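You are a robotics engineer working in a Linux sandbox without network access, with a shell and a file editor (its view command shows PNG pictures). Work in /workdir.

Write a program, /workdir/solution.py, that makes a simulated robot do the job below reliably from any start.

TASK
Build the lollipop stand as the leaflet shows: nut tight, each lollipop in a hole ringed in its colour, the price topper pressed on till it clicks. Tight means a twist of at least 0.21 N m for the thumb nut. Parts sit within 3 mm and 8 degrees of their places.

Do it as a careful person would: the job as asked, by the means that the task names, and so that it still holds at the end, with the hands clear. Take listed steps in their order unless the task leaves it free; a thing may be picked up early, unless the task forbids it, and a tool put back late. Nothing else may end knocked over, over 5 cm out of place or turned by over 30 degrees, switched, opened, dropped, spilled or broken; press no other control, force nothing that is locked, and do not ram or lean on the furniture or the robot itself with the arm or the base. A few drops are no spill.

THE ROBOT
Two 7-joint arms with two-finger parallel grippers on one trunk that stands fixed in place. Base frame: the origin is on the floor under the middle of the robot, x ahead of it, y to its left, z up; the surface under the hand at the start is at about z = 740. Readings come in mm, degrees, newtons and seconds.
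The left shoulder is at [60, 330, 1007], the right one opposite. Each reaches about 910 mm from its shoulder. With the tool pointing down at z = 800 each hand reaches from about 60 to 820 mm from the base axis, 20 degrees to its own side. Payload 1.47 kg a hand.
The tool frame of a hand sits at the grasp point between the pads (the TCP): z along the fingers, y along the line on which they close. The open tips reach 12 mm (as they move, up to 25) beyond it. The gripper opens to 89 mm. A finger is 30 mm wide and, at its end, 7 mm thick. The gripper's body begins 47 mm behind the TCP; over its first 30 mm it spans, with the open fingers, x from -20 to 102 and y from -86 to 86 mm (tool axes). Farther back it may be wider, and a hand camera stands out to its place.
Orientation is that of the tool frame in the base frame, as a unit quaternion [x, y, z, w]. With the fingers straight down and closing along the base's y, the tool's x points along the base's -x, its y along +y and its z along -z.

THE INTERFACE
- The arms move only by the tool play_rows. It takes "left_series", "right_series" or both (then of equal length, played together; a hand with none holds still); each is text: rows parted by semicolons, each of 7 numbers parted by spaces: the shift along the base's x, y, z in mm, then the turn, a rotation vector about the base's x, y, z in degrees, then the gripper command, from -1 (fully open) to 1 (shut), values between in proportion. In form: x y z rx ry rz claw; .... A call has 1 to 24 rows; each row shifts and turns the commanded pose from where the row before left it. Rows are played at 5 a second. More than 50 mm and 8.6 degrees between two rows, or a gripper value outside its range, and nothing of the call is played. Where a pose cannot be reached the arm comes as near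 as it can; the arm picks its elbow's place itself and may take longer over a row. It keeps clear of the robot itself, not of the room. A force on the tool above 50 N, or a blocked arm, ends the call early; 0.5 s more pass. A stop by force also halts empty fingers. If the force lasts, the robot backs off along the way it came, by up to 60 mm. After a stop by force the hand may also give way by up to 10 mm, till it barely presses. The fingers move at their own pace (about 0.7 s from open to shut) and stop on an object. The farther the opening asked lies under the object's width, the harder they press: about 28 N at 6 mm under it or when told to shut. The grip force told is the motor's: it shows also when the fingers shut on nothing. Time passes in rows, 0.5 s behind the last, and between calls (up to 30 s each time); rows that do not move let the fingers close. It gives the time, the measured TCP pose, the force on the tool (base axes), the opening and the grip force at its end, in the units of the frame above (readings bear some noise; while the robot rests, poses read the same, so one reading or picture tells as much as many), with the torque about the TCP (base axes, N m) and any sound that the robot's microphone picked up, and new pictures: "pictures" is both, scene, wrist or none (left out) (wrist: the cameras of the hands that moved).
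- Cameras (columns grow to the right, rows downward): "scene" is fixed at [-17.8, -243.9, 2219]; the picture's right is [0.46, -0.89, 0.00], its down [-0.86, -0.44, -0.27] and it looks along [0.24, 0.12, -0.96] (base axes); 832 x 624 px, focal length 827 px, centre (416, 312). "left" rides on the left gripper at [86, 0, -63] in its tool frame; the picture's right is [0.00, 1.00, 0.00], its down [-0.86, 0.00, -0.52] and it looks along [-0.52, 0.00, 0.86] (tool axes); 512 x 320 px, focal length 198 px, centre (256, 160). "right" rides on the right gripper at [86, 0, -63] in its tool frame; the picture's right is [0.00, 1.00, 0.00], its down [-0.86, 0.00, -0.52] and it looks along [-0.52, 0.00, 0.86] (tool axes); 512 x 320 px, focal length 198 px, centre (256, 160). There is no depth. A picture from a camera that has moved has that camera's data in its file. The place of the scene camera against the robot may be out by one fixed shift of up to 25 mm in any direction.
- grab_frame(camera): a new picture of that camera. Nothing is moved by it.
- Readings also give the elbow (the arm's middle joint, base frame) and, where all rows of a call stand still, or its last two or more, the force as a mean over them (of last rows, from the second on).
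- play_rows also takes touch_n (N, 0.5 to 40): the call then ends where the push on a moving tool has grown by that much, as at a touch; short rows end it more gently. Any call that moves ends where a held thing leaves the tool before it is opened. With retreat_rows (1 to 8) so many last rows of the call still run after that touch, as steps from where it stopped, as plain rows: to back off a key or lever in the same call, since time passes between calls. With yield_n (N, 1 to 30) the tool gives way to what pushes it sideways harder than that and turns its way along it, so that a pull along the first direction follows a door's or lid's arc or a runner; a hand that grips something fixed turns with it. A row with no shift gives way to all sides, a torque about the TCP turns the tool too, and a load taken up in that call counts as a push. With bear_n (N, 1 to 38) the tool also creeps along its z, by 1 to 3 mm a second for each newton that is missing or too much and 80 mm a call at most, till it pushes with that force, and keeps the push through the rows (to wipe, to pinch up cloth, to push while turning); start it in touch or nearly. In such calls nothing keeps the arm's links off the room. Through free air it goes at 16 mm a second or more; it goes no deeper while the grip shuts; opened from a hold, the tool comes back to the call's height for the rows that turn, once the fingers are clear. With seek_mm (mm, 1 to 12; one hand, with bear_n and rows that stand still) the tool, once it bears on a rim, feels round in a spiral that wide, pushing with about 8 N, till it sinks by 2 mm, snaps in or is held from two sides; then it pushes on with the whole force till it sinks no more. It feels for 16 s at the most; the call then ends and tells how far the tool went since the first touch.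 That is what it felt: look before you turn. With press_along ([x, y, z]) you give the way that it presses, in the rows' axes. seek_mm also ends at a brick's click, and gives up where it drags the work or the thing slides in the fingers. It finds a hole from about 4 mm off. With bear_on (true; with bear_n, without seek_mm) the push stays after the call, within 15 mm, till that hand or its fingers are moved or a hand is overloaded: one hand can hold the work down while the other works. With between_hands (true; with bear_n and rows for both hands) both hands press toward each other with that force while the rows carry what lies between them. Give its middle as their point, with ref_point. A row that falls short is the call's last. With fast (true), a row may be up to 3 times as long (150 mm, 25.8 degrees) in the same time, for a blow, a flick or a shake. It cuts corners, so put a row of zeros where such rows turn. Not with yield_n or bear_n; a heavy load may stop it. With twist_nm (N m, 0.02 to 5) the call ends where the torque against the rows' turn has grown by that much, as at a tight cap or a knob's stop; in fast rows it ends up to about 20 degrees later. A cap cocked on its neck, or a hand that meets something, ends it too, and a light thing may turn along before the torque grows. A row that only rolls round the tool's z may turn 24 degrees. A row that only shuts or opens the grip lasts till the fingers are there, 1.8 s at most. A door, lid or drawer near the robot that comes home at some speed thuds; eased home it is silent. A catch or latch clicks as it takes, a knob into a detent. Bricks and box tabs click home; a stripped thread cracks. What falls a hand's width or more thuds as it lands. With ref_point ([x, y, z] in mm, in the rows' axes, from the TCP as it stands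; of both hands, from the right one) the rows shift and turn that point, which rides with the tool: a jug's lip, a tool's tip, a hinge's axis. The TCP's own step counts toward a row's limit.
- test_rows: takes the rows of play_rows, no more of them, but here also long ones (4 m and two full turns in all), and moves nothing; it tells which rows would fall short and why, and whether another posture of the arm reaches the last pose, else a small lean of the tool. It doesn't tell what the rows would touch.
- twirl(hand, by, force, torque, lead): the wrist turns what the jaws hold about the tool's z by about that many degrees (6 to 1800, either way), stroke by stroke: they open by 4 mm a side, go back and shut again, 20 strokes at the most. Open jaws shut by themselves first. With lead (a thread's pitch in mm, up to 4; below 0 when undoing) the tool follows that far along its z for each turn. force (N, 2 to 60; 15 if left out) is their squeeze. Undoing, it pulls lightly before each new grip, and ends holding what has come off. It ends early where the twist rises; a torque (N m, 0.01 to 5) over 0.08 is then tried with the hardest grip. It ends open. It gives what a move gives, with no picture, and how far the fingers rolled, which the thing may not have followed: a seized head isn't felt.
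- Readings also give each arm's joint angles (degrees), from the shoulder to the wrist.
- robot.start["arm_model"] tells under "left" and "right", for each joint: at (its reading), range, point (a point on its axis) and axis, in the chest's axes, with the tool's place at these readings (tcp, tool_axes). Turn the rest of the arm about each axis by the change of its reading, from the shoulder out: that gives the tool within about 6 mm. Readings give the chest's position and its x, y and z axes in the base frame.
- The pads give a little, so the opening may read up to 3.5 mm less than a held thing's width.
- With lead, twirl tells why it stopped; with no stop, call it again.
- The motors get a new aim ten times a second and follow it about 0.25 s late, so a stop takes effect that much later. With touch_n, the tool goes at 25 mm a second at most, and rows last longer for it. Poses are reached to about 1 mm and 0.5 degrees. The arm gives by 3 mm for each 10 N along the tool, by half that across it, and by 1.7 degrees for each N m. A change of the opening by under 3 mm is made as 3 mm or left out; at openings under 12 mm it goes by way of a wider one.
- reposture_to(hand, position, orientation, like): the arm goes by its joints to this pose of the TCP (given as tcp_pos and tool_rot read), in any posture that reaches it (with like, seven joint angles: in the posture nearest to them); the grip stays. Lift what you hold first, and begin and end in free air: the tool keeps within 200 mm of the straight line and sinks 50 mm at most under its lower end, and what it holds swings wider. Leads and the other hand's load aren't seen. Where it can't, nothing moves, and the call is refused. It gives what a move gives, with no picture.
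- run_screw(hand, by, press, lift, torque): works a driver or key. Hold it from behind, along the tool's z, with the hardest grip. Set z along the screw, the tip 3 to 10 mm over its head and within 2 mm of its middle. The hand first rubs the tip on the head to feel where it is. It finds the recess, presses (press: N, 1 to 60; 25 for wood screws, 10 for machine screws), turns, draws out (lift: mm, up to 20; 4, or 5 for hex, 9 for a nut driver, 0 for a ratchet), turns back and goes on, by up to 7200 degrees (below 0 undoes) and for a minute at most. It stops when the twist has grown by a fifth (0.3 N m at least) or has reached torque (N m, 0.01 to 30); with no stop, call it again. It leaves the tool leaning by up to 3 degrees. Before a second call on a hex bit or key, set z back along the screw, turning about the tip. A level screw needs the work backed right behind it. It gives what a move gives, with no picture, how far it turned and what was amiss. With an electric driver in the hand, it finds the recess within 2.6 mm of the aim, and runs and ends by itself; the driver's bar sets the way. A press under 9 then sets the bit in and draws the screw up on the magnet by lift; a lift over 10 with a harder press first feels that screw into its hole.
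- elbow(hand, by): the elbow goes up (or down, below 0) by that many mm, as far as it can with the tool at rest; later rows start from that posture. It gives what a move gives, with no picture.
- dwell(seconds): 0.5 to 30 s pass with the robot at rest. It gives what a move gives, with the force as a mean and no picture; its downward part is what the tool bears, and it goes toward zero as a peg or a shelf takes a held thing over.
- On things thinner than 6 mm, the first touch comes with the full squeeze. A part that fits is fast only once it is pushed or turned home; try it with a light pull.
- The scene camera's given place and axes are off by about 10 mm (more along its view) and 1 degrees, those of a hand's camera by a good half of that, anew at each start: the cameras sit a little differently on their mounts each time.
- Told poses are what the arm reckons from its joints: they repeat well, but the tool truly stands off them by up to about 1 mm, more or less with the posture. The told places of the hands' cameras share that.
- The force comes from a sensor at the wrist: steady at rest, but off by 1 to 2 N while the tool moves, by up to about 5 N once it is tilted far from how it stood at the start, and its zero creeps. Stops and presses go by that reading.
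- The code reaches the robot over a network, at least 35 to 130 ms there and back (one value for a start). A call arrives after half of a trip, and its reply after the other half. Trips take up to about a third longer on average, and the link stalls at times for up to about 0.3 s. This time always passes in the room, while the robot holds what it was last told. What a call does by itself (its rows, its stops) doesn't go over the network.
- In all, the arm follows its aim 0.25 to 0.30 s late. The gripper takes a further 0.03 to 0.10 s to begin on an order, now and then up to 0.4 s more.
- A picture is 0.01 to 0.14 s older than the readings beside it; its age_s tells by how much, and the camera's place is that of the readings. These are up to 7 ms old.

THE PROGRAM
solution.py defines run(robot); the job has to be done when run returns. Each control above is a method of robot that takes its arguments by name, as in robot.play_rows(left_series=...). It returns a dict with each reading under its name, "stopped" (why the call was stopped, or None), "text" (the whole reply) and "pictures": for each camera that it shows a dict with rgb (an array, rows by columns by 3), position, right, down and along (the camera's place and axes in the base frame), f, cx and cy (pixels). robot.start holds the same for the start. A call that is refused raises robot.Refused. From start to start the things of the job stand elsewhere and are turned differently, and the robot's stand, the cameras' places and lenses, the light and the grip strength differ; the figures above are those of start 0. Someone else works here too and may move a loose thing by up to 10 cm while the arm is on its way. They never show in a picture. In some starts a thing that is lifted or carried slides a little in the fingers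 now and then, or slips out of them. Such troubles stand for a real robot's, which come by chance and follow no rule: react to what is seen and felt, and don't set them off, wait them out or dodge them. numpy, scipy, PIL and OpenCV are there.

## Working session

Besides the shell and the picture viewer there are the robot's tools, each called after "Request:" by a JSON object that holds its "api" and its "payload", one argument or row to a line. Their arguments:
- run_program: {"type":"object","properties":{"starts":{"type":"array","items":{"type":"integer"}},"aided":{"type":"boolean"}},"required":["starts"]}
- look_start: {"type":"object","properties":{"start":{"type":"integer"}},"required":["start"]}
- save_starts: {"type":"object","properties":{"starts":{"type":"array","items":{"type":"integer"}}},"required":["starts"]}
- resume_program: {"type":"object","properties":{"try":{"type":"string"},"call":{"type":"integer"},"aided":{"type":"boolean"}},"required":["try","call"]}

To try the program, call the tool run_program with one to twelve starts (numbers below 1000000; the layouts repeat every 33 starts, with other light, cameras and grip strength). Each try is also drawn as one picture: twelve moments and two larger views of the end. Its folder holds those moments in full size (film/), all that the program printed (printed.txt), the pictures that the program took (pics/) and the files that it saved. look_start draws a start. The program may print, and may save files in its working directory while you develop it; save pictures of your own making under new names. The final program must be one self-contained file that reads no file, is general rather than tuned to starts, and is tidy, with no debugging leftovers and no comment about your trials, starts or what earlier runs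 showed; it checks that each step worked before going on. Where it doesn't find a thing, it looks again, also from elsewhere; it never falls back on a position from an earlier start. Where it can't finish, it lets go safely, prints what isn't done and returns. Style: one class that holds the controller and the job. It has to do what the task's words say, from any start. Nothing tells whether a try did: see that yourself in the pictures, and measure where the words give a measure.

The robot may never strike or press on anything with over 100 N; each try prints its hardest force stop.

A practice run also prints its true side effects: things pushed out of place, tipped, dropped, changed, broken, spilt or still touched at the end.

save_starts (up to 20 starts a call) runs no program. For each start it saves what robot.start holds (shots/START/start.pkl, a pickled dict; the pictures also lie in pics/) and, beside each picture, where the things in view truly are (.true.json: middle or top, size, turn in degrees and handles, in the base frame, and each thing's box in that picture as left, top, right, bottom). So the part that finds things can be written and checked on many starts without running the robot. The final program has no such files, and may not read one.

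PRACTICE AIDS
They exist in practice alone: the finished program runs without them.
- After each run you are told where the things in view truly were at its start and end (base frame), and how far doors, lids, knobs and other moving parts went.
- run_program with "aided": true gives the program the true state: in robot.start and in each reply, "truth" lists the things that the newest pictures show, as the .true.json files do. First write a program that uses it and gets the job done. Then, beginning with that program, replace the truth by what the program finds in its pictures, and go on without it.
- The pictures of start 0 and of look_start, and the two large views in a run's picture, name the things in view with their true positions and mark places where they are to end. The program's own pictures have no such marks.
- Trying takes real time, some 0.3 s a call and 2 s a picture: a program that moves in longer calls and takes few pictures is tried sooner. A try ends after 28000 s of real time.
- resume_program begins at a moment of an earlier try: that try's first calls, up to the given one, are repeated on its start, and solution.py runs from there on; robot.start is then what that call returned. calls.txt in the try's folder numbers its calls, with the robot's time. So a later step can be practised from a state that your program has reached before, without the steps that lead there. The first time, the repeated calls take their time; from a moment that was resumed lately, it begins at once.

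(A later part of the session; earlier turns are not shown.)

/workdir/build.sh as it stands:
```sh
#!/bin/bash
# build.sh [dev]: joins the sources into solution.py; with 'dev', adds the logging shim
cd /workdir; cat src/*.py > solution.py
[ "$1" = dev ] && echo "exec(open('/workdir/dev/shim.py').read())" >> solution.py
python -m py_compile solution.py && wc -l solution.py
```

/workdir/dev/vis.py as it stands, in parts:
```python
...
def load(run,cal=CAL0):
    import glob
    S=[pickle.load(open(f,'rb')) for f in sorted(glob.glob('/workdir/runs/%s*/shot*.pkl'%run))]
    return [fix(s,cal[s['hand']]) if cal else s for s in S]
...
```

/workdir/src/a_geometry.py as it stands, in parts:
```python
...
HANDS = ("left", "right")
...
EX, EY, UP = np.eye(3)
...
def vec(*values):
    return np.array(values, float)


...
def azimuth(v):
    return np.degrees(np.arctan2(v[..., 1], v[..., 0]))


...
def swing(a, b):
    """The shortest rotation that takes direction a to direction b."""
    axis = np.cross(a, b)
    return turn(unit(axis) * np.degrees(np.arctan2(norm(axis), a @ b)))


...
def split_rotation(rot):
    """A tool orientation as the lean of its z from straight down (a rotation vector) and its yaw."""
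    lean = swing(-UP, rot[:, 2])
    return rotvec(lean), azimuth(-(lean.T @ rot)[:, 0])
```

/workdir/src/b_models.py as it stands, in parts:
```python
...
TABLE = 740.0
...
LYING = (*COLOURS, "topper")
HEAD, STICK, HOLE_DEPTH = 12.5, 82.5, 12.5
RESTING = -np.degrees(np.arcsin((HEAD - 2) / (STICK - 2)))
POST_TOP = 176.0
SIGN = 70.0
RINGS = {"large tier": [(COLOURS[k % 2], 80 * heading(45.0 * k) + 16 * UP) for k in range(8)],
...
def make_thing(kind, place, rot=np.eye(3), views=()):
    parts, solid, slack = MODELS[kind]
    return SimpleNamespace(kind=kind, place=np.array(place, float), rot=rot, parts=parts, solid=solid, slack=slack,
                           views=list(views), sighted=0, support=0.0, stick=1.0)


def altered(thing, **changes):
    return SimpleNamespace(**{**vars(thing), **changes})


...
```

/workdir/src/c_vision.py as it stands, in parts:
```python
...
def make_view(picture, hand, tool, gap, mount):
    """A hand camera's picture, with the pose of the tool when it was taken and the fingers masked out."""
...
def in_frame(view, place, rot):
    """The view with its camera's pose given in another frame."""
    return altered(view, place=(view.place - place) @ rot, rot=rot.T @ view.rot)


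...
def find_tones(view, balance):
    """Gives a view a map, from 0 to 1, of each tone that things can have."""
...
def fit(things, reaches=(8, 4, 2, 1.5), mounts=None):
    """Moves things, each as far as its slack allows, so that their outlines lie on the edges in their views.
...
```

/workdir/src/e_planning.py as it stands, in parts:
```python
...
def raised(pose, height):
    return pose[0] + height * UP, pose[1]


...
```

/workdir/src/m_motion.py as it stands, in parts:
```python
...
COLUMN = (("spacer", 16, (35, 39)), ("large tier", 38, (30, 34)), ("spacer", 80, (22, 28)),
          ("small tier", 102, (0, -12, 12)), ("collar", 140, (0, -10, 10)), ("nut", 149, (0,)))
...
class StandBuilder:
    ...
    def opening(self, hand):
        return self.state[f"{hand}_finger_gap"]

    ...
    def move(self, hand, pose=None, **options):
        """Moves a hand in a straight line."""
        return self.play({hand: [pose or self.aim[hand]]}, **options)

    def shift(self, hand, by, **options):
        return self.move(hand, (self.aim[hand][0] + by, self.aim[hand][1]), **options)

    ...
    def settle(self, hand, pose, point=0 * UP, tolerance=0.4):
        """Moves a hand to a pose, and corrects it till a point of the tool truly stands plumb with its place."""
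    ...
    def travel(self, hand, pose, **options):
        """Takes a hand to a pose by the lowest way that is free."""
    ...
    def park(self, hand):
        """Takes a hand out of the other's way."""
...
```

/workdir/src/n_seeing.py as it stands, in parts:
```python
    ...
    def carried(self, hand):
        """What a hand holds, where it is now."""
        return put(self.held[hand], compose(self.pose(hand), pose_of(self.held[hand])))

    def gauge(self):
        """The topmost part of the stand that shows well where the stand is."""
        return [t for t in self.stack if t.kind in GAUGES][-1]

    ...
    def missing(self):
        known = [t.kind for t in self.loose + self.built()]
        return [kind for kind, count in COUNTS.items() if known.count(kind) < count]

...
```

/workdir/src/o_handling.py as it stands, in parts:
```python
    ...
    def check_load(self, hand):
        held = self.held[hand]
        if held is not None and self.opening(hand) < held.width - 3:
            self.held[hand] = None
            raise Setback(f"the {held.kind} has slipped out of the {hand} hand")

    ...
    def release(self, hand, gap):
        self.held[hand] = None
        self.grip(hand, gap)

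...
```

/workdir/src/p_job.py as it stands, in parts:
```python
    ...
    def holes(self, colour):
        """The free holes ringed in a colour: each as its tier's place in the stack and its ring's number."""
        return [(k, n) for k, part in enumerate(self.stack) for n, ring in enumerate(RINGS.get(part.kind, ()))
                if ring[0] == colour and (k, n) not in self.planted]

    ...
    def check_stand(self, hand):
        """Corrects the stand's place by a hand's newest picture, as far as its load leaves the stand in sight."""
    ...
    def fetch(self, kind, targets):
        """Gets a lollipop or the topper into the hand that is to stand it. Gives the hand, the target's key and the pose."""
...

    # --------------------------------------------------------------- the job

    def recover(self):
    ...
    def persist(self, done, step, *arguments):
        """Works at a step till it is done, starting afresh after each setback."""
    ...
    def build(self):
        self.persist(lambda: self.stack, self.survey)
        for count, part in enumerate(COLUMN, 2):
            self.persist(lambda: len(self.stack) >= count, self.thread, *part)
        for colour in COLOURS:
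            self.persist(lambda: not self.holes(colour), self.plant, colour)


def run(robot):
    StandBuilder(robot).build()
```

```bash
cd /workdir && python - <<'E'
s=open('src/p_job.py').read()
s=s.replace('''    # --------------------------------------------------------------- the job
''','''    # ------------------------------------------------------------ the topper

    def crown(self):
        """Presses the price topper onto the stud till it clicks."""
        hand, _, pose = self.fetch("topper", lambda: {"stud": self.stack[0].place + STUD * UP})
        self.travel(hand, raised(pose, 45), look=True)
        self.check_stand(hand)
        view = self.view(hand)
        held = fit([altered(self.held[hand], views=[in_frame(view, *view.tool)], slack=vec(2, 0.5, 2, 1, 4, 1))], (8, 5, 3, 2))
        if held.support > 0.3:
            self.held[hand] = held
        held = self.held[hand]
        rot = swing(pose[1] @ held.rot[:, 2], UP) @ pose[1]
        self.settle(hand, (self.stack[0].place + (POST_TOP + 5) * UP - rot @ held.place, rot), held.place)
        self.shift(hand, (STUD - POST_TOP - 8) * UP, step=2, touch_n=3)
        self.check_load(hand)
        if self.carried(hand).place[2] > TABLE + POST_TOP - 3:
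            self.move(hand, rest=3, bear_n=8, seek_mm=4, press_along=[0, 0, -1])
        for force in (20, 38):
            self.move(hand, rest=12, bear_n=force, press_along=[0, 0, -1])
            if "click" in self.state["text"]:
                self.clicked = True
                break
        self.stack.append(self.carried(hand))
        self.release(hand, 30)
        self.shift(hand, 60 * UP, step=15, look=True)

    # --------------------------------------------------------------- the job
''')
s=s.replace('''            self.persist(lambda: not self.holes(colour), self.plant, colour)
''','''            self.persist(lambda: not self.holes(colour), self.plant, colour)
        self.persist(lambda: len(self.stack) > len(COLUMN) + 1, self.crown)
        for hand in HANDS:
            self.park(hand)
''')
open('src/p_job.py','w').write(s)
s=open('src/b_models.py').read()
s=s.replace("POST_TOP = 176.0\n","STUD, POST_TOP = 163.0, 176.0\n")
open('src/b_models.py','w').write(s)
E
cat > dev/shim.py <<'E'
# dev only: logs calls, records views and snapshots; resumes from /workdir/dev/resume.txt
import pickle as _pk, time as _tm, traceback as _tb, os as _os, sys as _sys
np.set_printoptions(precision=1, suppress=True, linewidth=200)
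_B = StandBuilder
def _slim(t):
    return None if t is None else {k: v for k, v in vars(t).items() if k in ('kind', 'place', 'rot', 'width', 'support', 'stick', 'tries', 'seen_by')}
def _fat(d):
    return None if d is None else altered(make_thing(d['kind'], d['place'], d['rot']), **{k: v for k, v in d.items() if k not in ('kind',)})
class StandBuilder(_B):
    def __init__(s, robot):
        s.n = 0; s.lg = open('log.txt', 'w', buffering=1); s.vf = open('views.pkl', 'wb'); s.pic = {}; s.depth = 0
        snap = None
        if 'arm_model' not in robot.start or robot.start.get('t', 0) > 1:
            f = open('/workdir/dev/resume.txt').read().split()
            snap = _pk.load(open(f'/workdir/runs/{f[0]}/snap{int(f[1]):04d}.pkl', 'rb'))
            for k in ('arm_model', 'chest position', 'chest axes'): robot.start.setdefault(k, snap['start'][k])
        s.start0 = {k: robot.start[k] for k in ('arm_model', 'chest position', 'chest axes')}
        super().__init__(robot)
        if snap:
            s.n = snap['n']
            for k, v in snap['plain'].items(): setattr(s, k, v)
            s.loose = [_fat(t) for t in snap['loose']]; s.stack = [_fat(t) for t in snap['stack']]
            s.planted = {k: _fat(t) for k, t in snap['planted'].items()}; s.held = {k: _fat(t) for k, t in snap['held'].items()}
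            s.references = []
            for d, vs in snap['references']:
                t = _fat(d); t.views = [_load_view(v, s) for v in vs]; s.references.append(t)
    def note(s, *a): print(*a, file=s.lg)
    def snap(s):
        skip = ('robot', 'state', 'arms', 'loose', 'stack', 'planted', 'held', 'references', 'n', 'lg', 'vf', 'pic', 'start0', 'depth')
        _pk.dump(dict(n=s.n, start=s.start0, plain={k: v for k, v in vars(s).items() if k not in skip},
                      loose=[_slim(t) for t in s.loose], stack=[_slim(t) for t in s.stack], planted={k: _slim(t) for k, t in s.planted.items()},
                      held={k: _slim(t) for k, t in s.held.items()},
                      references=[(_slim(t), [v.rec for v in t.views]) for t in s.references]), open(f'snap{s.n:04d}.pkl', 'wb'))
    def call(s, control, **o):
        try: r = super().call(control, **o)
        except s.robot.Refused as e:
            s.note('REFUSED', control, str(e)[:300], {k: str(v)[:200] for k, v in o.items()}); raise
        s.n += 1
        for h in (r.get('pictures') or {}): s.pic[h] = s.n
        hs = [h for h in HANDS if h + '_series' in o or o.get('hand') == h]
        extra = [l for l in r['text'].split('\n') if not l.startswith(('left_', 'right_', 'chest', 't:', 'left joints', 'right joints', 'pictures'))]
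        opt = ' '.join(f'{k}={v}' for k, v in o.items() if not k.endswith('_series') and k not in ('pictures', 'hand', 'position', 'orientation', 'like'))
        rows = max([o[k].count(';') + 1 for k in o if k.endswith('_series')] + [0])
        s.note('  %4d %6.1f' % (s.n, r.get('t', 0)), '' if control == 'play_rows' else control, f'r{rows}', opt, '[pic]' if r.get('pictures') else '',
               *[f"{h[0]} {s.state[h + '_tcp_pos']} g{s.opening(h)} F{s.state[h + '_ft_force']} J{np.round(s.state[h + '_joint angles']).astype(int)[[2, 4, 6]].tolist()}" for h in hs],
               ' | '.join(extra)[:400] if extra else '')
        return r
    def view(s, hand):
        v = super().view(hand); p = s.state['pictures'][hand]
        v.rec = dict(file=_os.path.abspath(f'pics/{s.pic.get(hand, 0):03d}_{hand}.png'), n=s.pic.get(hand, 0), hand=hand, tool=v.tool, gap=s.opening(hand), mount=s.mounts[hand].copy(),
                     balance=s.balance.get(hand), held=_slim(s.held[hand]), pic={k: p[k] for k in ('position', 'right', 'down', 'along', 'f', 'cx', 'cy')})
        _pk.dump(v.rec, s.vf); s.vf.flush()
        return v
def _load_view(rec, s):
    v = make_view(dict(rec['pic'], rgb=cv2.imread(rec['file'])[..., ::-1]), rec['hand'], rec['tool'], rec['gap'], s.mounts[rec['hand']])
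    find_tones(v, s.balance[rec['hand']]); v.rec = rec
    return v
def _brief(a):
    if isinstance(a, SimpleNamespace):
        if hasattr(a, 'kind'): return f'{a.kind}{a.place}' + (f' az{azimuth(a.rot[:, 2]):.0f} el{np.degrees(np.arcsin(a.rot[2, 2])):.0f}' if a.kind in LYING else f' yaw{azimuth(a.rot[:, 0]):.1f}') + f' s{a.support:.2f}'
        if hasattr(a, 'opening'): return f'grasp({getattr(a, "hand", "")} {a.pose[0]} lean{split_rotation(a.pose[1])[0]} yaw{split_rotation(a.pose[1])[1]:.0f} o{a.opening} w{a.width} c{a.cost:.1f})'
    if isinstance(a, tuple) and len(a) == 2 and np.shape(a[1]) == (3, 3): return f'pose({a[0]} lean{split_rotation(a[1])[0]} yaw{split_rotation(a[1])[1]:.0f})'
    if isinstance(a, (list, tuple)): return '(' + ','.join(_brief(x) for x in a[:5]) + ')' if not (a and hasattr(a[0], 'rgb')) else f'{len(a)}views'
    if callable(a) or isinstance(a, dict): return '.'
    return str(np.round(a, 1)) if isinstance(a, (float, np.ndarray)) else str(a)
def _trace(name, top=False, after=None):
    f = getattr(StandBuilder, name, None)
    if f is None: return
    def g(s, *a, **k):
        if top and not any(s.held.values()): s.snap()
        s.note('#' * (1 + s.depth), name, *[_brief(x) for x in a], f'@{s.n}'); s.depth += 1; t0 = _tm.process_time()
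        try: r = f(s, *a, **k)
        except Setback as e:
            if not getattr(e, 'told', 0): s.note('!! SETBACK', e); e.told = 1; print(f'[{s.n} {name}]', end=' ')
            raise
        finally: s.depth -= 1
        if after: s.note('   =>', name, after(s, r, *a), 'cpu%.1f' % (_tm.process_time() - t0))
        return r
    setattr(StandBuilder, name, g)
for _n in ('thread', 'plant', 'crown', 'recover', 'tighten', 'inspect'): _trace(_n, True)
for _n in ('pick', 'hand_over', 'relocate', 'lay_down', 'lower', 'screw', 'nudge', 'dislodge'): _trace(_n, after=lambda s, r, *a: [_brief(t) for t in s.held.values() if t is not None])
_trace('survey', True, lambda s, r: f'missing {s.missing()} mounts {s.mounts}\n      ' + '\n      '.join(_brief(t) + f' st{t.stick:.2f}' for t in s.stack[:1] + s.loose))
_trace('sight_stand', after=lambda s, r, h: f'{_brief(s.stack[0])} {_brief(s.gauge())} {s.mounts[h]}')
_trace('check_stand', after=lambda s, r, *a: _brief(s.gauge()))
_trace('aim_stick', after=lambda s, r, h, *a: f'hole {r} tip {s.held[h].place + STICK * s.held[h].rot[:, 2]} head {s.held[h].place}')
if _os.path.exists('/workdir/dev/patch.py'): exec(open('/workdir/dev/patch.py').read())
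def run(robot):
    b = StandBuilder(robot)
    try: b.build()
    except Exception: print(_tb.format_exc()[-900:]); b.note(_tb.format_exc())
    b.snap(); print('calls', b.n, 't', b.state['t'], 'cpu %.0f' % _tm.process_time(), 'stack', len(b.stack), 'planted', len(b.planted), 'tight', b.tight, 'clicked', b.clicked)
E
./build.sh dev
```

```text
1806 solution.py
```

Request:
{"api": "run_program", "payload": {
  "starts": [42,34]
}}

```text
start 42: the program ran to its end; ended at 689 s after 272 calls; force stops 0; side effects: lolly cherry is still touched; picture: runs/016_start42/film.png
truly, at the start (base frame, mm): stand foot middle [540.0, 204.0, 828.0], turned 156.0 degrees; large tier middle [500.0, 444.0, 761.0], turned -78.0 degrees; small tier middle [312.0, 571.0, 759.0], turned 178.0 degrees; spacer middle [678.0, 531.0, 751.0], turned -110.0 degrees; spacer middle [301.0, 700.0, 751.0], turned -158.0 degrees; collar middle [408.0, 295.0, 744.0], turned -67.0 degrees; red lollipop middle [350.0, 150.0, 748.0], turned 174.0 degrees; red lollipop middle [275.0, -73.0, 748.0], turned -127.0 degrees; red lollipop middle [324.0, -83.0, 748.0], turned 157.0 degrees; red lollipop middle [333.0, -3.0, 748.0], turned 61.0 degrees; green lollipop middle [550.0, -274.0, 748.0], turned 113.0 degrees; green lollipop middle [576.0, -314.0, 748.0], turned -97.0 degrees; green lollipop middle [646.0, -96.0, 748.0], turned -121.0 degrees; green lollipop middle [697.0, -71.0, 748.0], turned -131.0 degrees; yellow lollipop middle [297.0, 186.0, 748.0], turned 4.0 degrees; yellow lollipop middle [284.0, -278.0, 748.0], turned -172.0 degrees
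truly, at the end (base frame, mm): stand foot middle [540.0, 204.0, 828.0], turned 156.0 degrees; large tier middle [540.0, 204.0, 799.0], turned -113.0 degrees; small tier middle [541.0, 204.0, 861.0], turned 156.0 degrees; collar middle [540.0, 204.0, 884.0], turned -65.0 degrees; red lollipop middle [612.0, 175.0, 829.0], turned 61.0 degrees; red lollipop middle [571.0, 285.0, 930.0], turned -15.0 degrees; red lollipop middle [324.0, -83.0, 748.0], turned 157.0 degrees; red lollipop middle [586.0, 440.0, 748.0], turned -10.0 degrees; green lollipop middle [550.0, -274.0, 748.0], turned 113.0 degrees; green lollipop middle [576.0, -314.0, 748.0], turned -97.0 degrees; green lollipop middle [646.0, -96.0, 748.0], turned -121.0 degrees; green lollipop middle [697.0, -71.0, 748.0], turned -131.0 degrees; yellow lollipop middle [297.0, 186.0, 748.0], turned 4.0 degrees; yellow lollipop middle [284.0, -278.0, 748.0], turned -172.0 degrees; yellow lollipop middle [657.0, -228.0, 748.0], turned 125.0 degrees; yellow lollipop middle [395.0, 96.0, 748.0], turned -9.0 degrees
[199 aim_stick] Setback: the stand is not where it was.
[262 aim_stick] Setback: the stand is not where it was.
[264 lay_down] Setback: there is no room to lay the red down.
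[266 lay_down] Setback: there is no room to lay the red down.
[268 lay_down] Setback: there is no room to lay the red down.
[270 lay_down] Setback: there is no room to lay the red down.
[272 lay_down] Setback: there is no room to lay the red down.
Traceback (most recent call last):
  File "<string>", line 89, in run
  File "solution.py", line 1798, in build
    self.persist(lambda: not self.holes(colour), self.plant, colour)
    ~~~~~~~~~~~~^^^^^^^^^^^^^^^^^^^^^^^^^^^^^^^^^^^^^^^^^^^^^^^^^^^^
  File "solution.py", line 1783, in persist
    self.recover()
    ~~~~~~~~~~~~^^
  File "<string>", line 72, in g
  File "solution.py", line 1773, in recover
    self.lay_down(hand)
    ~~~~~~~~~~~~~^^^^^^
  File "<string>", line 72, in g
  File "solution.py", line 1445, in lay_down
    raise Setback(f"there is no room to lay the {held.kind} down")
<run_path>.Setback: there is no room to lay the red down

calls 272 t 689.0 cpu 40 stack 7 planted 1 tight True clicked False

start 34: the program ran to its end; ended at 1162 s after 470 calls; force stops 0; side effects: lolly cherry is still touched; picture: runs/016_start34/film.png
truly, at the start (base frame, mm): stand foot middle [470.0, 50.0, 828.0], turned -90.0 degrees; large tier middle [445.0, 305.0, 761.0], turned -91.0 degrees; small tier middle [411.0, 514.0, 759.0], turned -110.0 degrees; spacer middle [610.0, 329.0, 751.0], turned -5.0 degrees; spacer middle [610.0, 67.0, 751.0], turned -63.0 degrees; collar middle [539.0, 441.0, 744.0], turned 34.0 degrees; red lollipop middle [294.0, -199.0, 748.0], turned -110.0 degrees; red lollipop middle [629.0, -197.0, 748.0], turned 101.0 degrees; red lollipop middle [391.0, -223.0, 748.0], turned -126.0 degrees; red lollipop middle [583.0, -103.0, 748.0], turned -51.0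 degrees; green lollipop middle [303.0, -252.0, 748.0], turned 108.0 degrees; green lollipop middle [455.0, -100.0, 748.0], turned -157.0 degrees; green lollipop middle [428.0, -388.0, 769.0], turned -17.0 degrees; green lollipop middle [334.0, -140.0, 748.0], turned -111.0 degrees; yellow lollipop middle [599.0, -460.0, 748.0], turned -46.0 degrees; yellow lollipop middle [615.0, -272.0, 748.0], turned 69.0 degrees
truly, at the end (base frame, mm): stand foot middle [470.0, 50.0, 828.0], turned -90.0 degrees; large tier middle [469.0, 50.0, 799.0], turned -90.0 degrees; small tier middle [470.0, 50.0, 861.0], turned -90.0 degrees; collar middle [470.0, 50.0, 884.0], turned 34.0 degrees; red lollipop middle [294.0, -199.0, 748.0], turned -110.0 degrees; red lollipop middle [629.0, -197.0, 748.0], turned 101.0 degrees; red lollipop middle [391.0, -223.0, 748.0], turned -126.0 degrees; red lollipop middle [470.0, 136.0, 930.0], turned -1.0 degrees; green lollipop middle [303.0, -252.0, 748.0], turned 108.0 degrees; green lollipop middle [455.0, -100.0, 748.0], turned -157.0 degrees; green lollipop middle [428.0, -388.0, 769.0], turned -17.0 degrees; green lollipop middle [334.0, -140.0, 748.0], turned -111.0 degrees; yellow lollipop middle [599.0, -460.0, 748.0], turned -46.0 degrees; yellow lollipop middle [615.0, -272.0, 748.0], turned 69.0 degrees; yellow lollipop middle [302.0, -409.0, 748.0], turned -125.0 degrees; yellow lollipop middle [542.0, -460.0, 748.0], turned 130.0 degrees
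[193 lower] Setback: the small tier does not go down the post.
[328 lower] Setback: the small tier does not go down the post.
[359 pick] Setback: the fingers did not close on the small tier.
[458 aim_stick] Setback: the stand is not where it was.
[460 lay_down] Setback: there is no room to lay the red down.
[462 lay_down] Setback: there is no room to lay the red down.
[464 lay_down] Setback: there is no room to lay the red down.
[466 lay_down] Setback: there is no room to lay the red down.
[468 lay_down] Setback: there is no room to lay the red down.
[470 lay_down] Setback: there is no room to lay the red down.
Traceback (most recent call last):
  File "<string>", line 89, in run
  File "solution.py", line 1798, in build
    self.persist(lambda: not self.holes(colour), self.plant, colour)
    ~~~~~~~~~~~~^^^^^^^^^^^^^^^^^^^^^^^^^^^^^^^^^^^^^^^^^^^^^^^^^^^^
  File "solution.py", line 1783, in persist
    self.recover()
    ~~~~~~~~~~~~^^
  File "<string>", line 72, in g
  File "solution.py", line 1773, in recover
    self.lay_down(hand)
    ~~~~~~~~~~~~~^^^^^^
  File "<string>", line 72, in g
  File "solution.py", line 1445, in lay_down
    raise Setback(f"there is no room to lay the {held.kind} down")
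<run_path>.Setback: there is no room to lay the red down

calls 470 t 1161.7 cpu 70 stack 7 planted 0 tight True clicked False
```

```bash
cd /workdir && cut -c1-230 runs/016_start42/log.txt | sed -n 1,135p
```

```text
# survey @0
     1    4.2  r18  [pic] l [469.0, 100.3, 1009.9] g88.8 F[0.1, -0.2, -0.2] J[84, -2, 87] r [470.1, -500.6, 1010.0] g88.8 F[0.1, 0.1, -0.4] J[-48, 25, -99] 
     2    6.1  r6  [pic] l [468.9, 290.5, 1009.6] g88.8 F[0.0, -0.4, 0.0] J[50, -3, 67] r [469.8, -309.9, 1009.6] g88.8 F[0.1, -0.1, -0.6] J[-24, 22, -73] 
     3    8.7  r6  [pic] l [468.8, 480.4, 1009.8] g88.8 F[-0.3, -0.8, 0.1] J[30, -10, 46] r [470.8, -120.8, 1009.6] g88.8 F[0.1, -0.1, -0.3] J[-4, 26, -51] 
     4   12.7  r17  [pic] l [568.7, 560.3, 1010.1] g88.8 F[-0.1, -0.2, 0.1] J[1, 32, -105] r [569.6, -40.2, 1009.7] g88.8 F[0.1, -0.2, 0.0] J[14, -36, 111] 
     5   14.7  r6  [pic] l [568.6, 370.4, 1009.8] g88.8 F[0.1, 0.0, 0.2] J[9, 35, -92] r [570.0, -231.0, 1009.4] g88.8 F[0.4, 0.3, 0.0] J[7, -34, 98] 
     6   17.3  r6  [pic] l [568.3, 180.6, 1009.7] g88.8 F[0.2, 0.0, 0.1] J[21, 35, -73] r [569.4, -418.9, 1009.5] g88.8 F[-0.1, -0.1, -0.3] J[-5, -35, 79] 
   => survey missing [] mounts {'left': array([ 2.5,  1.8, -4.1,  0.2,  0.3, -0.1]), 'right': array([ 2.4,  3.2, 24. , -0.2, -0.2, -0.4])}
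      foot[540.5 203.6 740. ] yaw0.0 s0.98 st1.00
      large tier[500.4 444.2 740. ] yaw12.1 s0.91 st1.00
      block[ 454.6 -184.3  740. ] yaw-0.0 s0.79 st1.00
      leaflet[707.1 277.4 740. ] yaw2.7 s0.58 st1.00
      small tier[312.7 571.6 740. ] yaw-2.0 s0.90 st1.00
      peg block[479.8 -29.9 740. ] yaw0.0 s0.82 st1.00
      topper[ 723.  -189.6  752.2] az144 el-6 s0.72 st1.00
      spacer[302.5 699.4 740. ] yaw-0.0 s1.00 st1.00
      spacer[678.1 529.7 740. ] yaw-0.0 s0.99 st1.00
      nut[410.9 -40.6 740. ] yaw0.0 s0.80 st1.00
      collar[408.8 294.4 740. ] yaw-0.0 s0.89 st1.00
      red[338.3 -50.6 752.5] az-114 el-7 s0.81 st0.32
      red[354.4 184.6 752.5] az-96 el-7 s0.75 st0.45
      red[247.9 -52.6 752.5] az-37 el-7 s0.73 st0.44
      red[364.  -18.9 752.5] az152 el-7 s0.66 st0.49
      green[668.5 -47.9 752.5] az-41 el-6 s0.78 st0.33
      green[ 541.4 -309.3  752.5] az-7 el-7 s0.76 st0.42
      green[615.2 -78.  752.5] az-31 el-7 s0.75 st0.42
      green[ 581.3 -259.8  752.5] az-158 el-7 s0.68 st0.50
      yellow[299.8 152.1 752.5] az95 el-7 s0.79 st0.37
      yellow[390.3  62.3 752.5] az82 el-7 s0.76 st0.39
      yellow[ 683.6 -207.8  752.5] az-145 el-7 s0.74 st0.42
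      yellow[ 280.4 -242.6  752.5] az-83 el-7 s0.68 st0.39 cpu13.1
# thread spacer 16 (35,39) @6
## sight_stand left @6
     7   32.5  r7   r [338.8, -459.0, 1030.1] g88.8 F[0.6, -0.2, -0.4] J[-24, -14, 10] 
     8   33.3  r1   r [339.2, -459.0, 1030.1] g88.8 F[0.4, -0.3, -0.5] J[-24, -14, 10] 
     9   35.7  r9  [pic] l [507.2, 188.7, 951.8] g88.8 F[0.2, -0.1, 0.2] J[26, 0, -92] 
    10   36.8  r2  [pic] l [507.3, 188.7, 951.8] g88.8 F[0.3, -0.2, 0.3] J[26, 0, -92] 
    11   39.4  r10  [pic] l [575.4, 206.9, 951.0] g88.8 F[0.0, 0.0, 0.1] J[25, -6, -22] 
    12   40.5  r2  [pic] l [575.3, 206.8, 951.1] g88.8 F[0.0, 0.0, 0.0] J[25, -6, -22] 
    13   43.1  r10  [pic] l [574.4, 194.5, 951.3] g88.8 F[0.1, -0.3, 0.1] J[18, -5, 48] 
    14   44.1  r2  [pic] l [574.4, 194.7, 951.3] g88.8 F[0.0, -0.3, 0.2] J[18, -5, 48] 
    15   46.6  r9  [pic] l [564.3, 229.3, 951.9] g88.8 F[-0.4, -0.3, 0.2] J[11, -2, 103] 
    16   47.6  r2  [pic] l [564.4, 229.2, 951.9] g88.8 F[-0.3, -0.3, 0.2] J[11, -2, 103] 
   => sight_stand foot[540.9 202.9 740. ] yaw66.2 s0.98 foot[540.9 202.9 740. ] yaw66.2 s0.98 [ 3.8 -0.2 -4.2 -0.   0.1 -0. ] cpu0.5
## pick spacer[302.5 699.4 740. ] yaw-0.0 s1.00 grasp(left [312.4 691.  770.5] lean[22.5 26.8  0. ] yaw140 o50 w29.7 c0.0) @16
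    17   52.8  r18  [pic] l [311.7, 692.3, 844.0] g49.9 F[0.1, -0.2, 0.3] J[-14, -41, -52] 
    18   53.8  r2  [pic] l [311.9, 692.0, 844.2] g49.9 F[0.0, -0.3, 0.3] J[-14, -41, -52] 
    19   54.8  r1   l [312.2, 691.2, 800.8] g49.9 F[0.0, -0.7, 0.0] J[-14, -43, -48] 
    20   56.8  r7 touch_n=5  l [313.1, 691.5, 769.4] g49.9 F[0.0, -0.6, 0.5] J[-12, -45, -45] 
    21   58.0  r2  [pic] l [313.0, 691.7, 769.6] g30.0 F[-0.1, -0.3, 0.7] J[-12, -45, -45] 
    22   59.1  r2   l [313.1, 691.8, 780.3] g30.0 F[-0.1, 0.1, -0.4] J[-12, -44, -46] 
    23   60.3  r3   l [312.1, 691.5, 843.7] g30.0 F[-0.2, -0.8, -0.2] J[-11, -41, -52] 
   => pick ['spacer[ 9.8  0.  29.3] yaw-45.5 s0.41'] cpu0.1
    24   65.1  r19  [pic] l [546.2, 197.8, 958.0] g30.0 F[-0.3, 0.1, 0.0] J[16, -18, -14] 
    25   66.1  r2  [pic] l [546.5, 197.8, 958.8] g30.0 F[0.1, -0.3, 0.0] J[16, -18, -14] 
## check_stand left @25
   => check_stand foot[539.4 204.6 740. ] yaw66.2 s0.98 cpu0.0
## lower left 16 0.0 @25
    26   67.4  r3   l [545.1, 199.8, 947.4] g30.0 F[0.1, -0.4, -0.1] J[16, -18, -14] 
    27   68.4  r2   l [545.9, 198.9, 947.4] g30.0 F[0.1, 0.0, 0.0] J[16, -18, -14] 
    28   69.6  r5 touch_n=4  l [546.0, 199.0, 946.3] g30.0 F[-0.1, -0.3, 0.5] J[16, -18, -14] stopped in row 3 (left hand): the force on the tool changed by as much as was asked; the commanded pose now lies on the row's line, as f
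    29   80.6  r4 bear_n=5 seek_mm=4 press_along=[0, 0, -1]  l [549.6, 195.0, 874.5] g30.0 F[0.0, -0.6, 0.2] J[15, -18, -12] the left tool went since the first touch: [3.3, -4.0, -71.6]
    30   82.0  r17 touch_n=4  l [549.7, 195.1, 865.1] g30.0 F[0.9, -1.0, -0.3] J[15, -18, -12] stopped in row 4 (left hand): the force on the tool changed by as much as was asked; the commanded pose now lies on the row's line, as 
    31   94.7  r4 bear_n=5 seek_mm=2 press_along=[0, 0, -1]  l [549.9, 194.8, 785.5] g30.0 F[-0.1, 0.1, 2.0] J[14, -20, -10] 
    32   95.8  r3 touch_n=4  l [549.8, 194.8, 785.5] g30.0 F[-0.3, 0.0, 1.1] J[14, -20, -10] stopped in row 3 (left hand): the force on the tool changed by as much as was asked; the commanded pose now lies on the row's line, as fa
   => lower ['spacer[ 9.8  0.  29.3] yaw-45.5 s0.41'] cpu0.0
    33   96.8  r1   l [549.8, 194.8, 785.5] g49.9 F[-0.2, -0.2, 0.5] J[14, -20, -10] 
    34   99.3  r9  [pic] l [549.7, 195.6, 961.1] g49.9 F[0.1, -0.4, 0.1] J[14, -18, -15] 
## check_stand left @34
   => check_stand foot[539.7 204.8 740. ] yaw66.2 s0.98 cpu0.0
# thread large tier 38 (30,34) @34
## sight_stand left @34
   => sight_stand foot[539.7 204.8 740. ] yaw66.2 s0.98 foot[539.7 204.8 740. ] yaw66.2 s0.98 [ 3.8 -0.2 -4.2 -0.   0.1 -0. ] cpu0.0
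## pick large tier[500.4 444.2 740. ] yaw12.1 s0.91 grasp(left [498.5 433.2 788.6] lean[29.5 -5.2  0. ] yaw80 o50 w32.0 c0.1) @34
    35  104.2  r12  [pic] l [497.8, 433.6, 862.6] g49.9 F[-0.1, -0.7, 0.1] J[8, -45, -69] 
    36  105.3  r2  [pic] l [498.0, 433.4, 862.9] g49.9 F[0.0, -0.7, 0.1] J[8, -45, -69] 
    37  106.3  r1   l [499.3, 434.4, 820.2] g49.9 F[-0.7, -0.4, 0.0] J[6, -51, -62] 
    38  108.3  r7 touch_n=5  l [499.3, 434.6, 788.4] g49.9 F[0.0, -0.5, 0.0] J[5, -56, -57] 
    39  109.5  r2  [pic] l [499.4, 434.5, 788.6] g31.9 F[0.8, -0.3, 0.0] J[5, -56, -57] 
    40  110.6  r2   l [499.0, 435.0, 798.9] g31.9 F[-0.4, -0.3, -3.5] J[6, -54, -59] 
    41  111.8  r3   l [499.3, 434.7, 862.4] g31.9 F[0.1, -0.3, -3.9] J[7, -45, -69] 
   => pick ['large tier[15.9  0.  46.8] yaw-109.3 s0.78'] cpu0.3
    42  114.5  r9  [pic] l [532.0, 198.6, 978.9] g31.9 F[-0.2, -0.5, -3.8] J[20, -33, -91] 
    43  115.5  r2  [pic] l [532.3, 198.9, 978.8] g31.9 F[-0.1, -0.5, -3.7] J[20, -33, -91] 
## check_stand left @43
   => check_stand foot[539.7 204.8 740. ] yaw66.2 s0.98 cpu0.0
## lower left 38 336.2 @43
    44  116.6  r2   l [531.8, 198.9, 966.9] g31.9 F[-0.4, -0.6, -3.6] J[20, -34, -90] 
    45  117.6  r2   l [533.2, 199.2, 966.8] g31.9 F[-0.1, -0.4, -3.4] J[20, -35, -90] 
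    46  118.6  r2   l [533.4, 197.9, 966.7] g31.9 F[-0.3, -0.2, -3.6] J[20, -35, -90] 
    47  119.8  r2   l [532.9, 199.0, 966.7] g31.9 F[-0.1, -0.5, -3.7] J[20, -35, -90] 
    48  121.7  r6 touch_n=4  l [533.9, 198.1, 957.1] g31.9 F[2.3, -1.9, -2.4] J[20, -36, -89] 
    49  124.1  r7 touch_n=4  l [534.3, 198.1, 925.9] g31.9 F[3.3, -2.0, -3.8] J[20, -39, -85] stopped in row 7 (left hand): the force on the tool changed by as much as was asked; the commanded pose now lies on the row's line, as f
    50  133.1  r4 bear_n=5 seek_mm=2 press_along=[0, 0, -1]  l [535.7, 195.6, 851.4] g31.9 F[1.0, -0.1, -2.9] J[19, -50, -72] the left tool went since the first touch: [1.3, -2.4, -70.3]
    51  134.5  r4 touch_n=4  l [535.5, 195.3, 832.3] g31.9 F[1.9, -1.0, -3.8] J[18, -53, -69] 
    52  136.2  r6 touch_n=4  l [535.7, 195.8, 827.0] g31.9 F[-0.1, -1.0, -2.6] J[18, -54, -68] stopped in row 5 (left hand): the force on the tool changed by as much as was asked; the commanded pose now lies on the row's line, as 
   => lower ['large tier[15.9  0.  46.8] yaw-109.3 s0.78'] cpu0.0
    53  137.2  r1   l [535.8, 195.8, 827.2] g50.4 F[0.0, -0.7, 0.0] J[18, -54, -69] 
    54  139.3  r7  [pic] l [535.2, 196.0, 960.8] g50.4 F[0.0, -0.8, -0.3] J[20, -35, -88] 
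## check_stand left @54
   => check_stand large tier[542.8 203.8 778. ] yaw-22.7 s0.78 cpu0.0
# thread spacer 80 (22,28) @54
## sight_stand left @54
   => sight_stand foot[542.8 203.8 740. ] yaw66.2 s0.98 large tier[542.8 203.8 778. ] yaw-22.7 s0.78 [ 3.8 -0.2 -4.2 -0.   0.1 -0. ] cpu0.0
## pick spacer[678.1 529.7 740. ] yaw-0.0 s0.99 grasp(left [678.1 537.7 770.2] lean[-22.   0.   0.] yaw-90 o50 w29.7 c0.0) @54
    55  145.3  r24   l [653.1, 479.1, 934.6] g50.4 F[-0.1, -0.1, 0.1] J[-5, 18, 25] 
    56  147.7  r8  [pic] l [676.9, 538.1, 845.1] g50.4 F[0.2, 0.0, 0.1] J[-9, 27, 56] 
    57  148.7  r2  [pic] l [677.0, 538.2, 845.4] g50.4 F[0.2, 0.1, -0.1] J[-9, 27, 56] 
    58  150.3  r1   l [678.2, 538.0, 802.7] g50.4 F[-0.2, -0.2, 0.2] J[-8, 28, 54] 
    59  153.1  r7 touch_n=5  l [678.2, 537.9, 769.8] g50.4 F[0.1, 0.1, 0.4] J[-8, 28, 53] 
    60  154.5  r2  [pic] l [678.2, 537.9, 769.9] g29.5 F[0.2, 0.1, 0.5] J[-8, 28, 53] 
    61  155.6  r2   l [677.8, 538.6, 781.7] g29.5 F[0.0, -0.1, 0.0] J[-8, 28, 53] 
    62  156.9  r3   l [677.5, 538.7, 845.6] g29.5 F[0.3, 0.1, 0.0] J[-9, 27, 56] 
   => pick ['spacer[ 7.9  0.  29. ] yaw89.6 s0.75'] cpu0.3
    63  160.8  r15  [pic] l [541.8, 208.2, 960.6] g29.5 F[-0.3, -0.2, -0.3] J[0, 25, 82] 
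    64  161.8  r2  [pic] l [542.0, 208.4, 960.7] g29.5 F[-0.2, -0.2, -0.1] J[0, 25, 83] 
## check_stand left @64
   => check_stand large tier[540.3 201.7 778. ] yaw-22.7 s0.78 cpu0.0
## lower left 80 0.0 @64
    65  163.1  r3   l [539.7, 205.9, 948.6] g29.5 F[0.0, -0.1, 0.2] J[1, 26, 82] 
    66  164.1  r2   l [540.4, 205.5, 948.4] g29.5 F[0.1, 0.0, 0.2] J[1, 26, 82] 
    67  165.1  r2   l [540.4, 205.7, 948.4] g29.5 F[-0.1, -0.1, 0.1] J[1, 26, 82] 
    68  166.1  r2   l [539.7, 204.8, 948.7] g29.5 F[0.1, -0.2, 0.3] J[1, 26, 82] 
    69  167.7  r6 touch_n=4  l [540.2, 204.8, 946.3] g29.5 F[0.3, 0.0, 0.5] J[1, 26, 82] stopped in row 5 (left hand): the force on the tool changed by as much as was asked; the commanded pose now lies on the row's line, as far al
    70  178.3  r4 bear_n=5 seek_mm=4 press_along=[0, 0, -1]  l [540.3, 210.6, 873.4] g29.2 F[0.6, 0.3, -0.2] J[1, 28, 77] the left tool went since the first touch: [0.0, 5.8, -72.9]
    71  179.7  r4 touch_n=4  l [540.9, 210.6, 856.0] g29.2 F[0.1, 0.0, 0.2] J[1, 29, 76] 
    72  181.6  r7 touch_n=4  l [541.0, 210.8, 850.1] g29.2 F[0.3, -0.3, 0.3] J[2, 30, 75] stopped in row 7 (left hand): the force on the tool changed by as much as was asked; the commanded pose now lies on the row's line, as far a
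   => lower ['spacer[ 7.9  0.  29. ] yaw89.6 s0.75'] cpu0.0
    73  182.6  r1   l [540.9, 210.8, 850.1] g50.4 F[0.2, 0.0, -0.1] J[2, 30, 75] 
    74  184.5  r6  [pic] l [540.9, 211.1, 961.8] g50.4 F[0.0, -0.2, -0.1] J[0, 24, 83] 
## check_stand left @74
   => check_stand large tier[540.5 201.9 778. ] yaw-22.7 s0.78 cpu0.0
# thread small tier 102 (0,-12,12) @74
## sight_stand left @74
   => sight_stand foot[540.5 201.9 740. ] yaw66.2 s0.98 large tier[540.5 201.9 778. ] yaw-22.7 s0.78 [ 3.8 -0.2 -4.2 -0.   0.1 -0. ] cpu0.0
```

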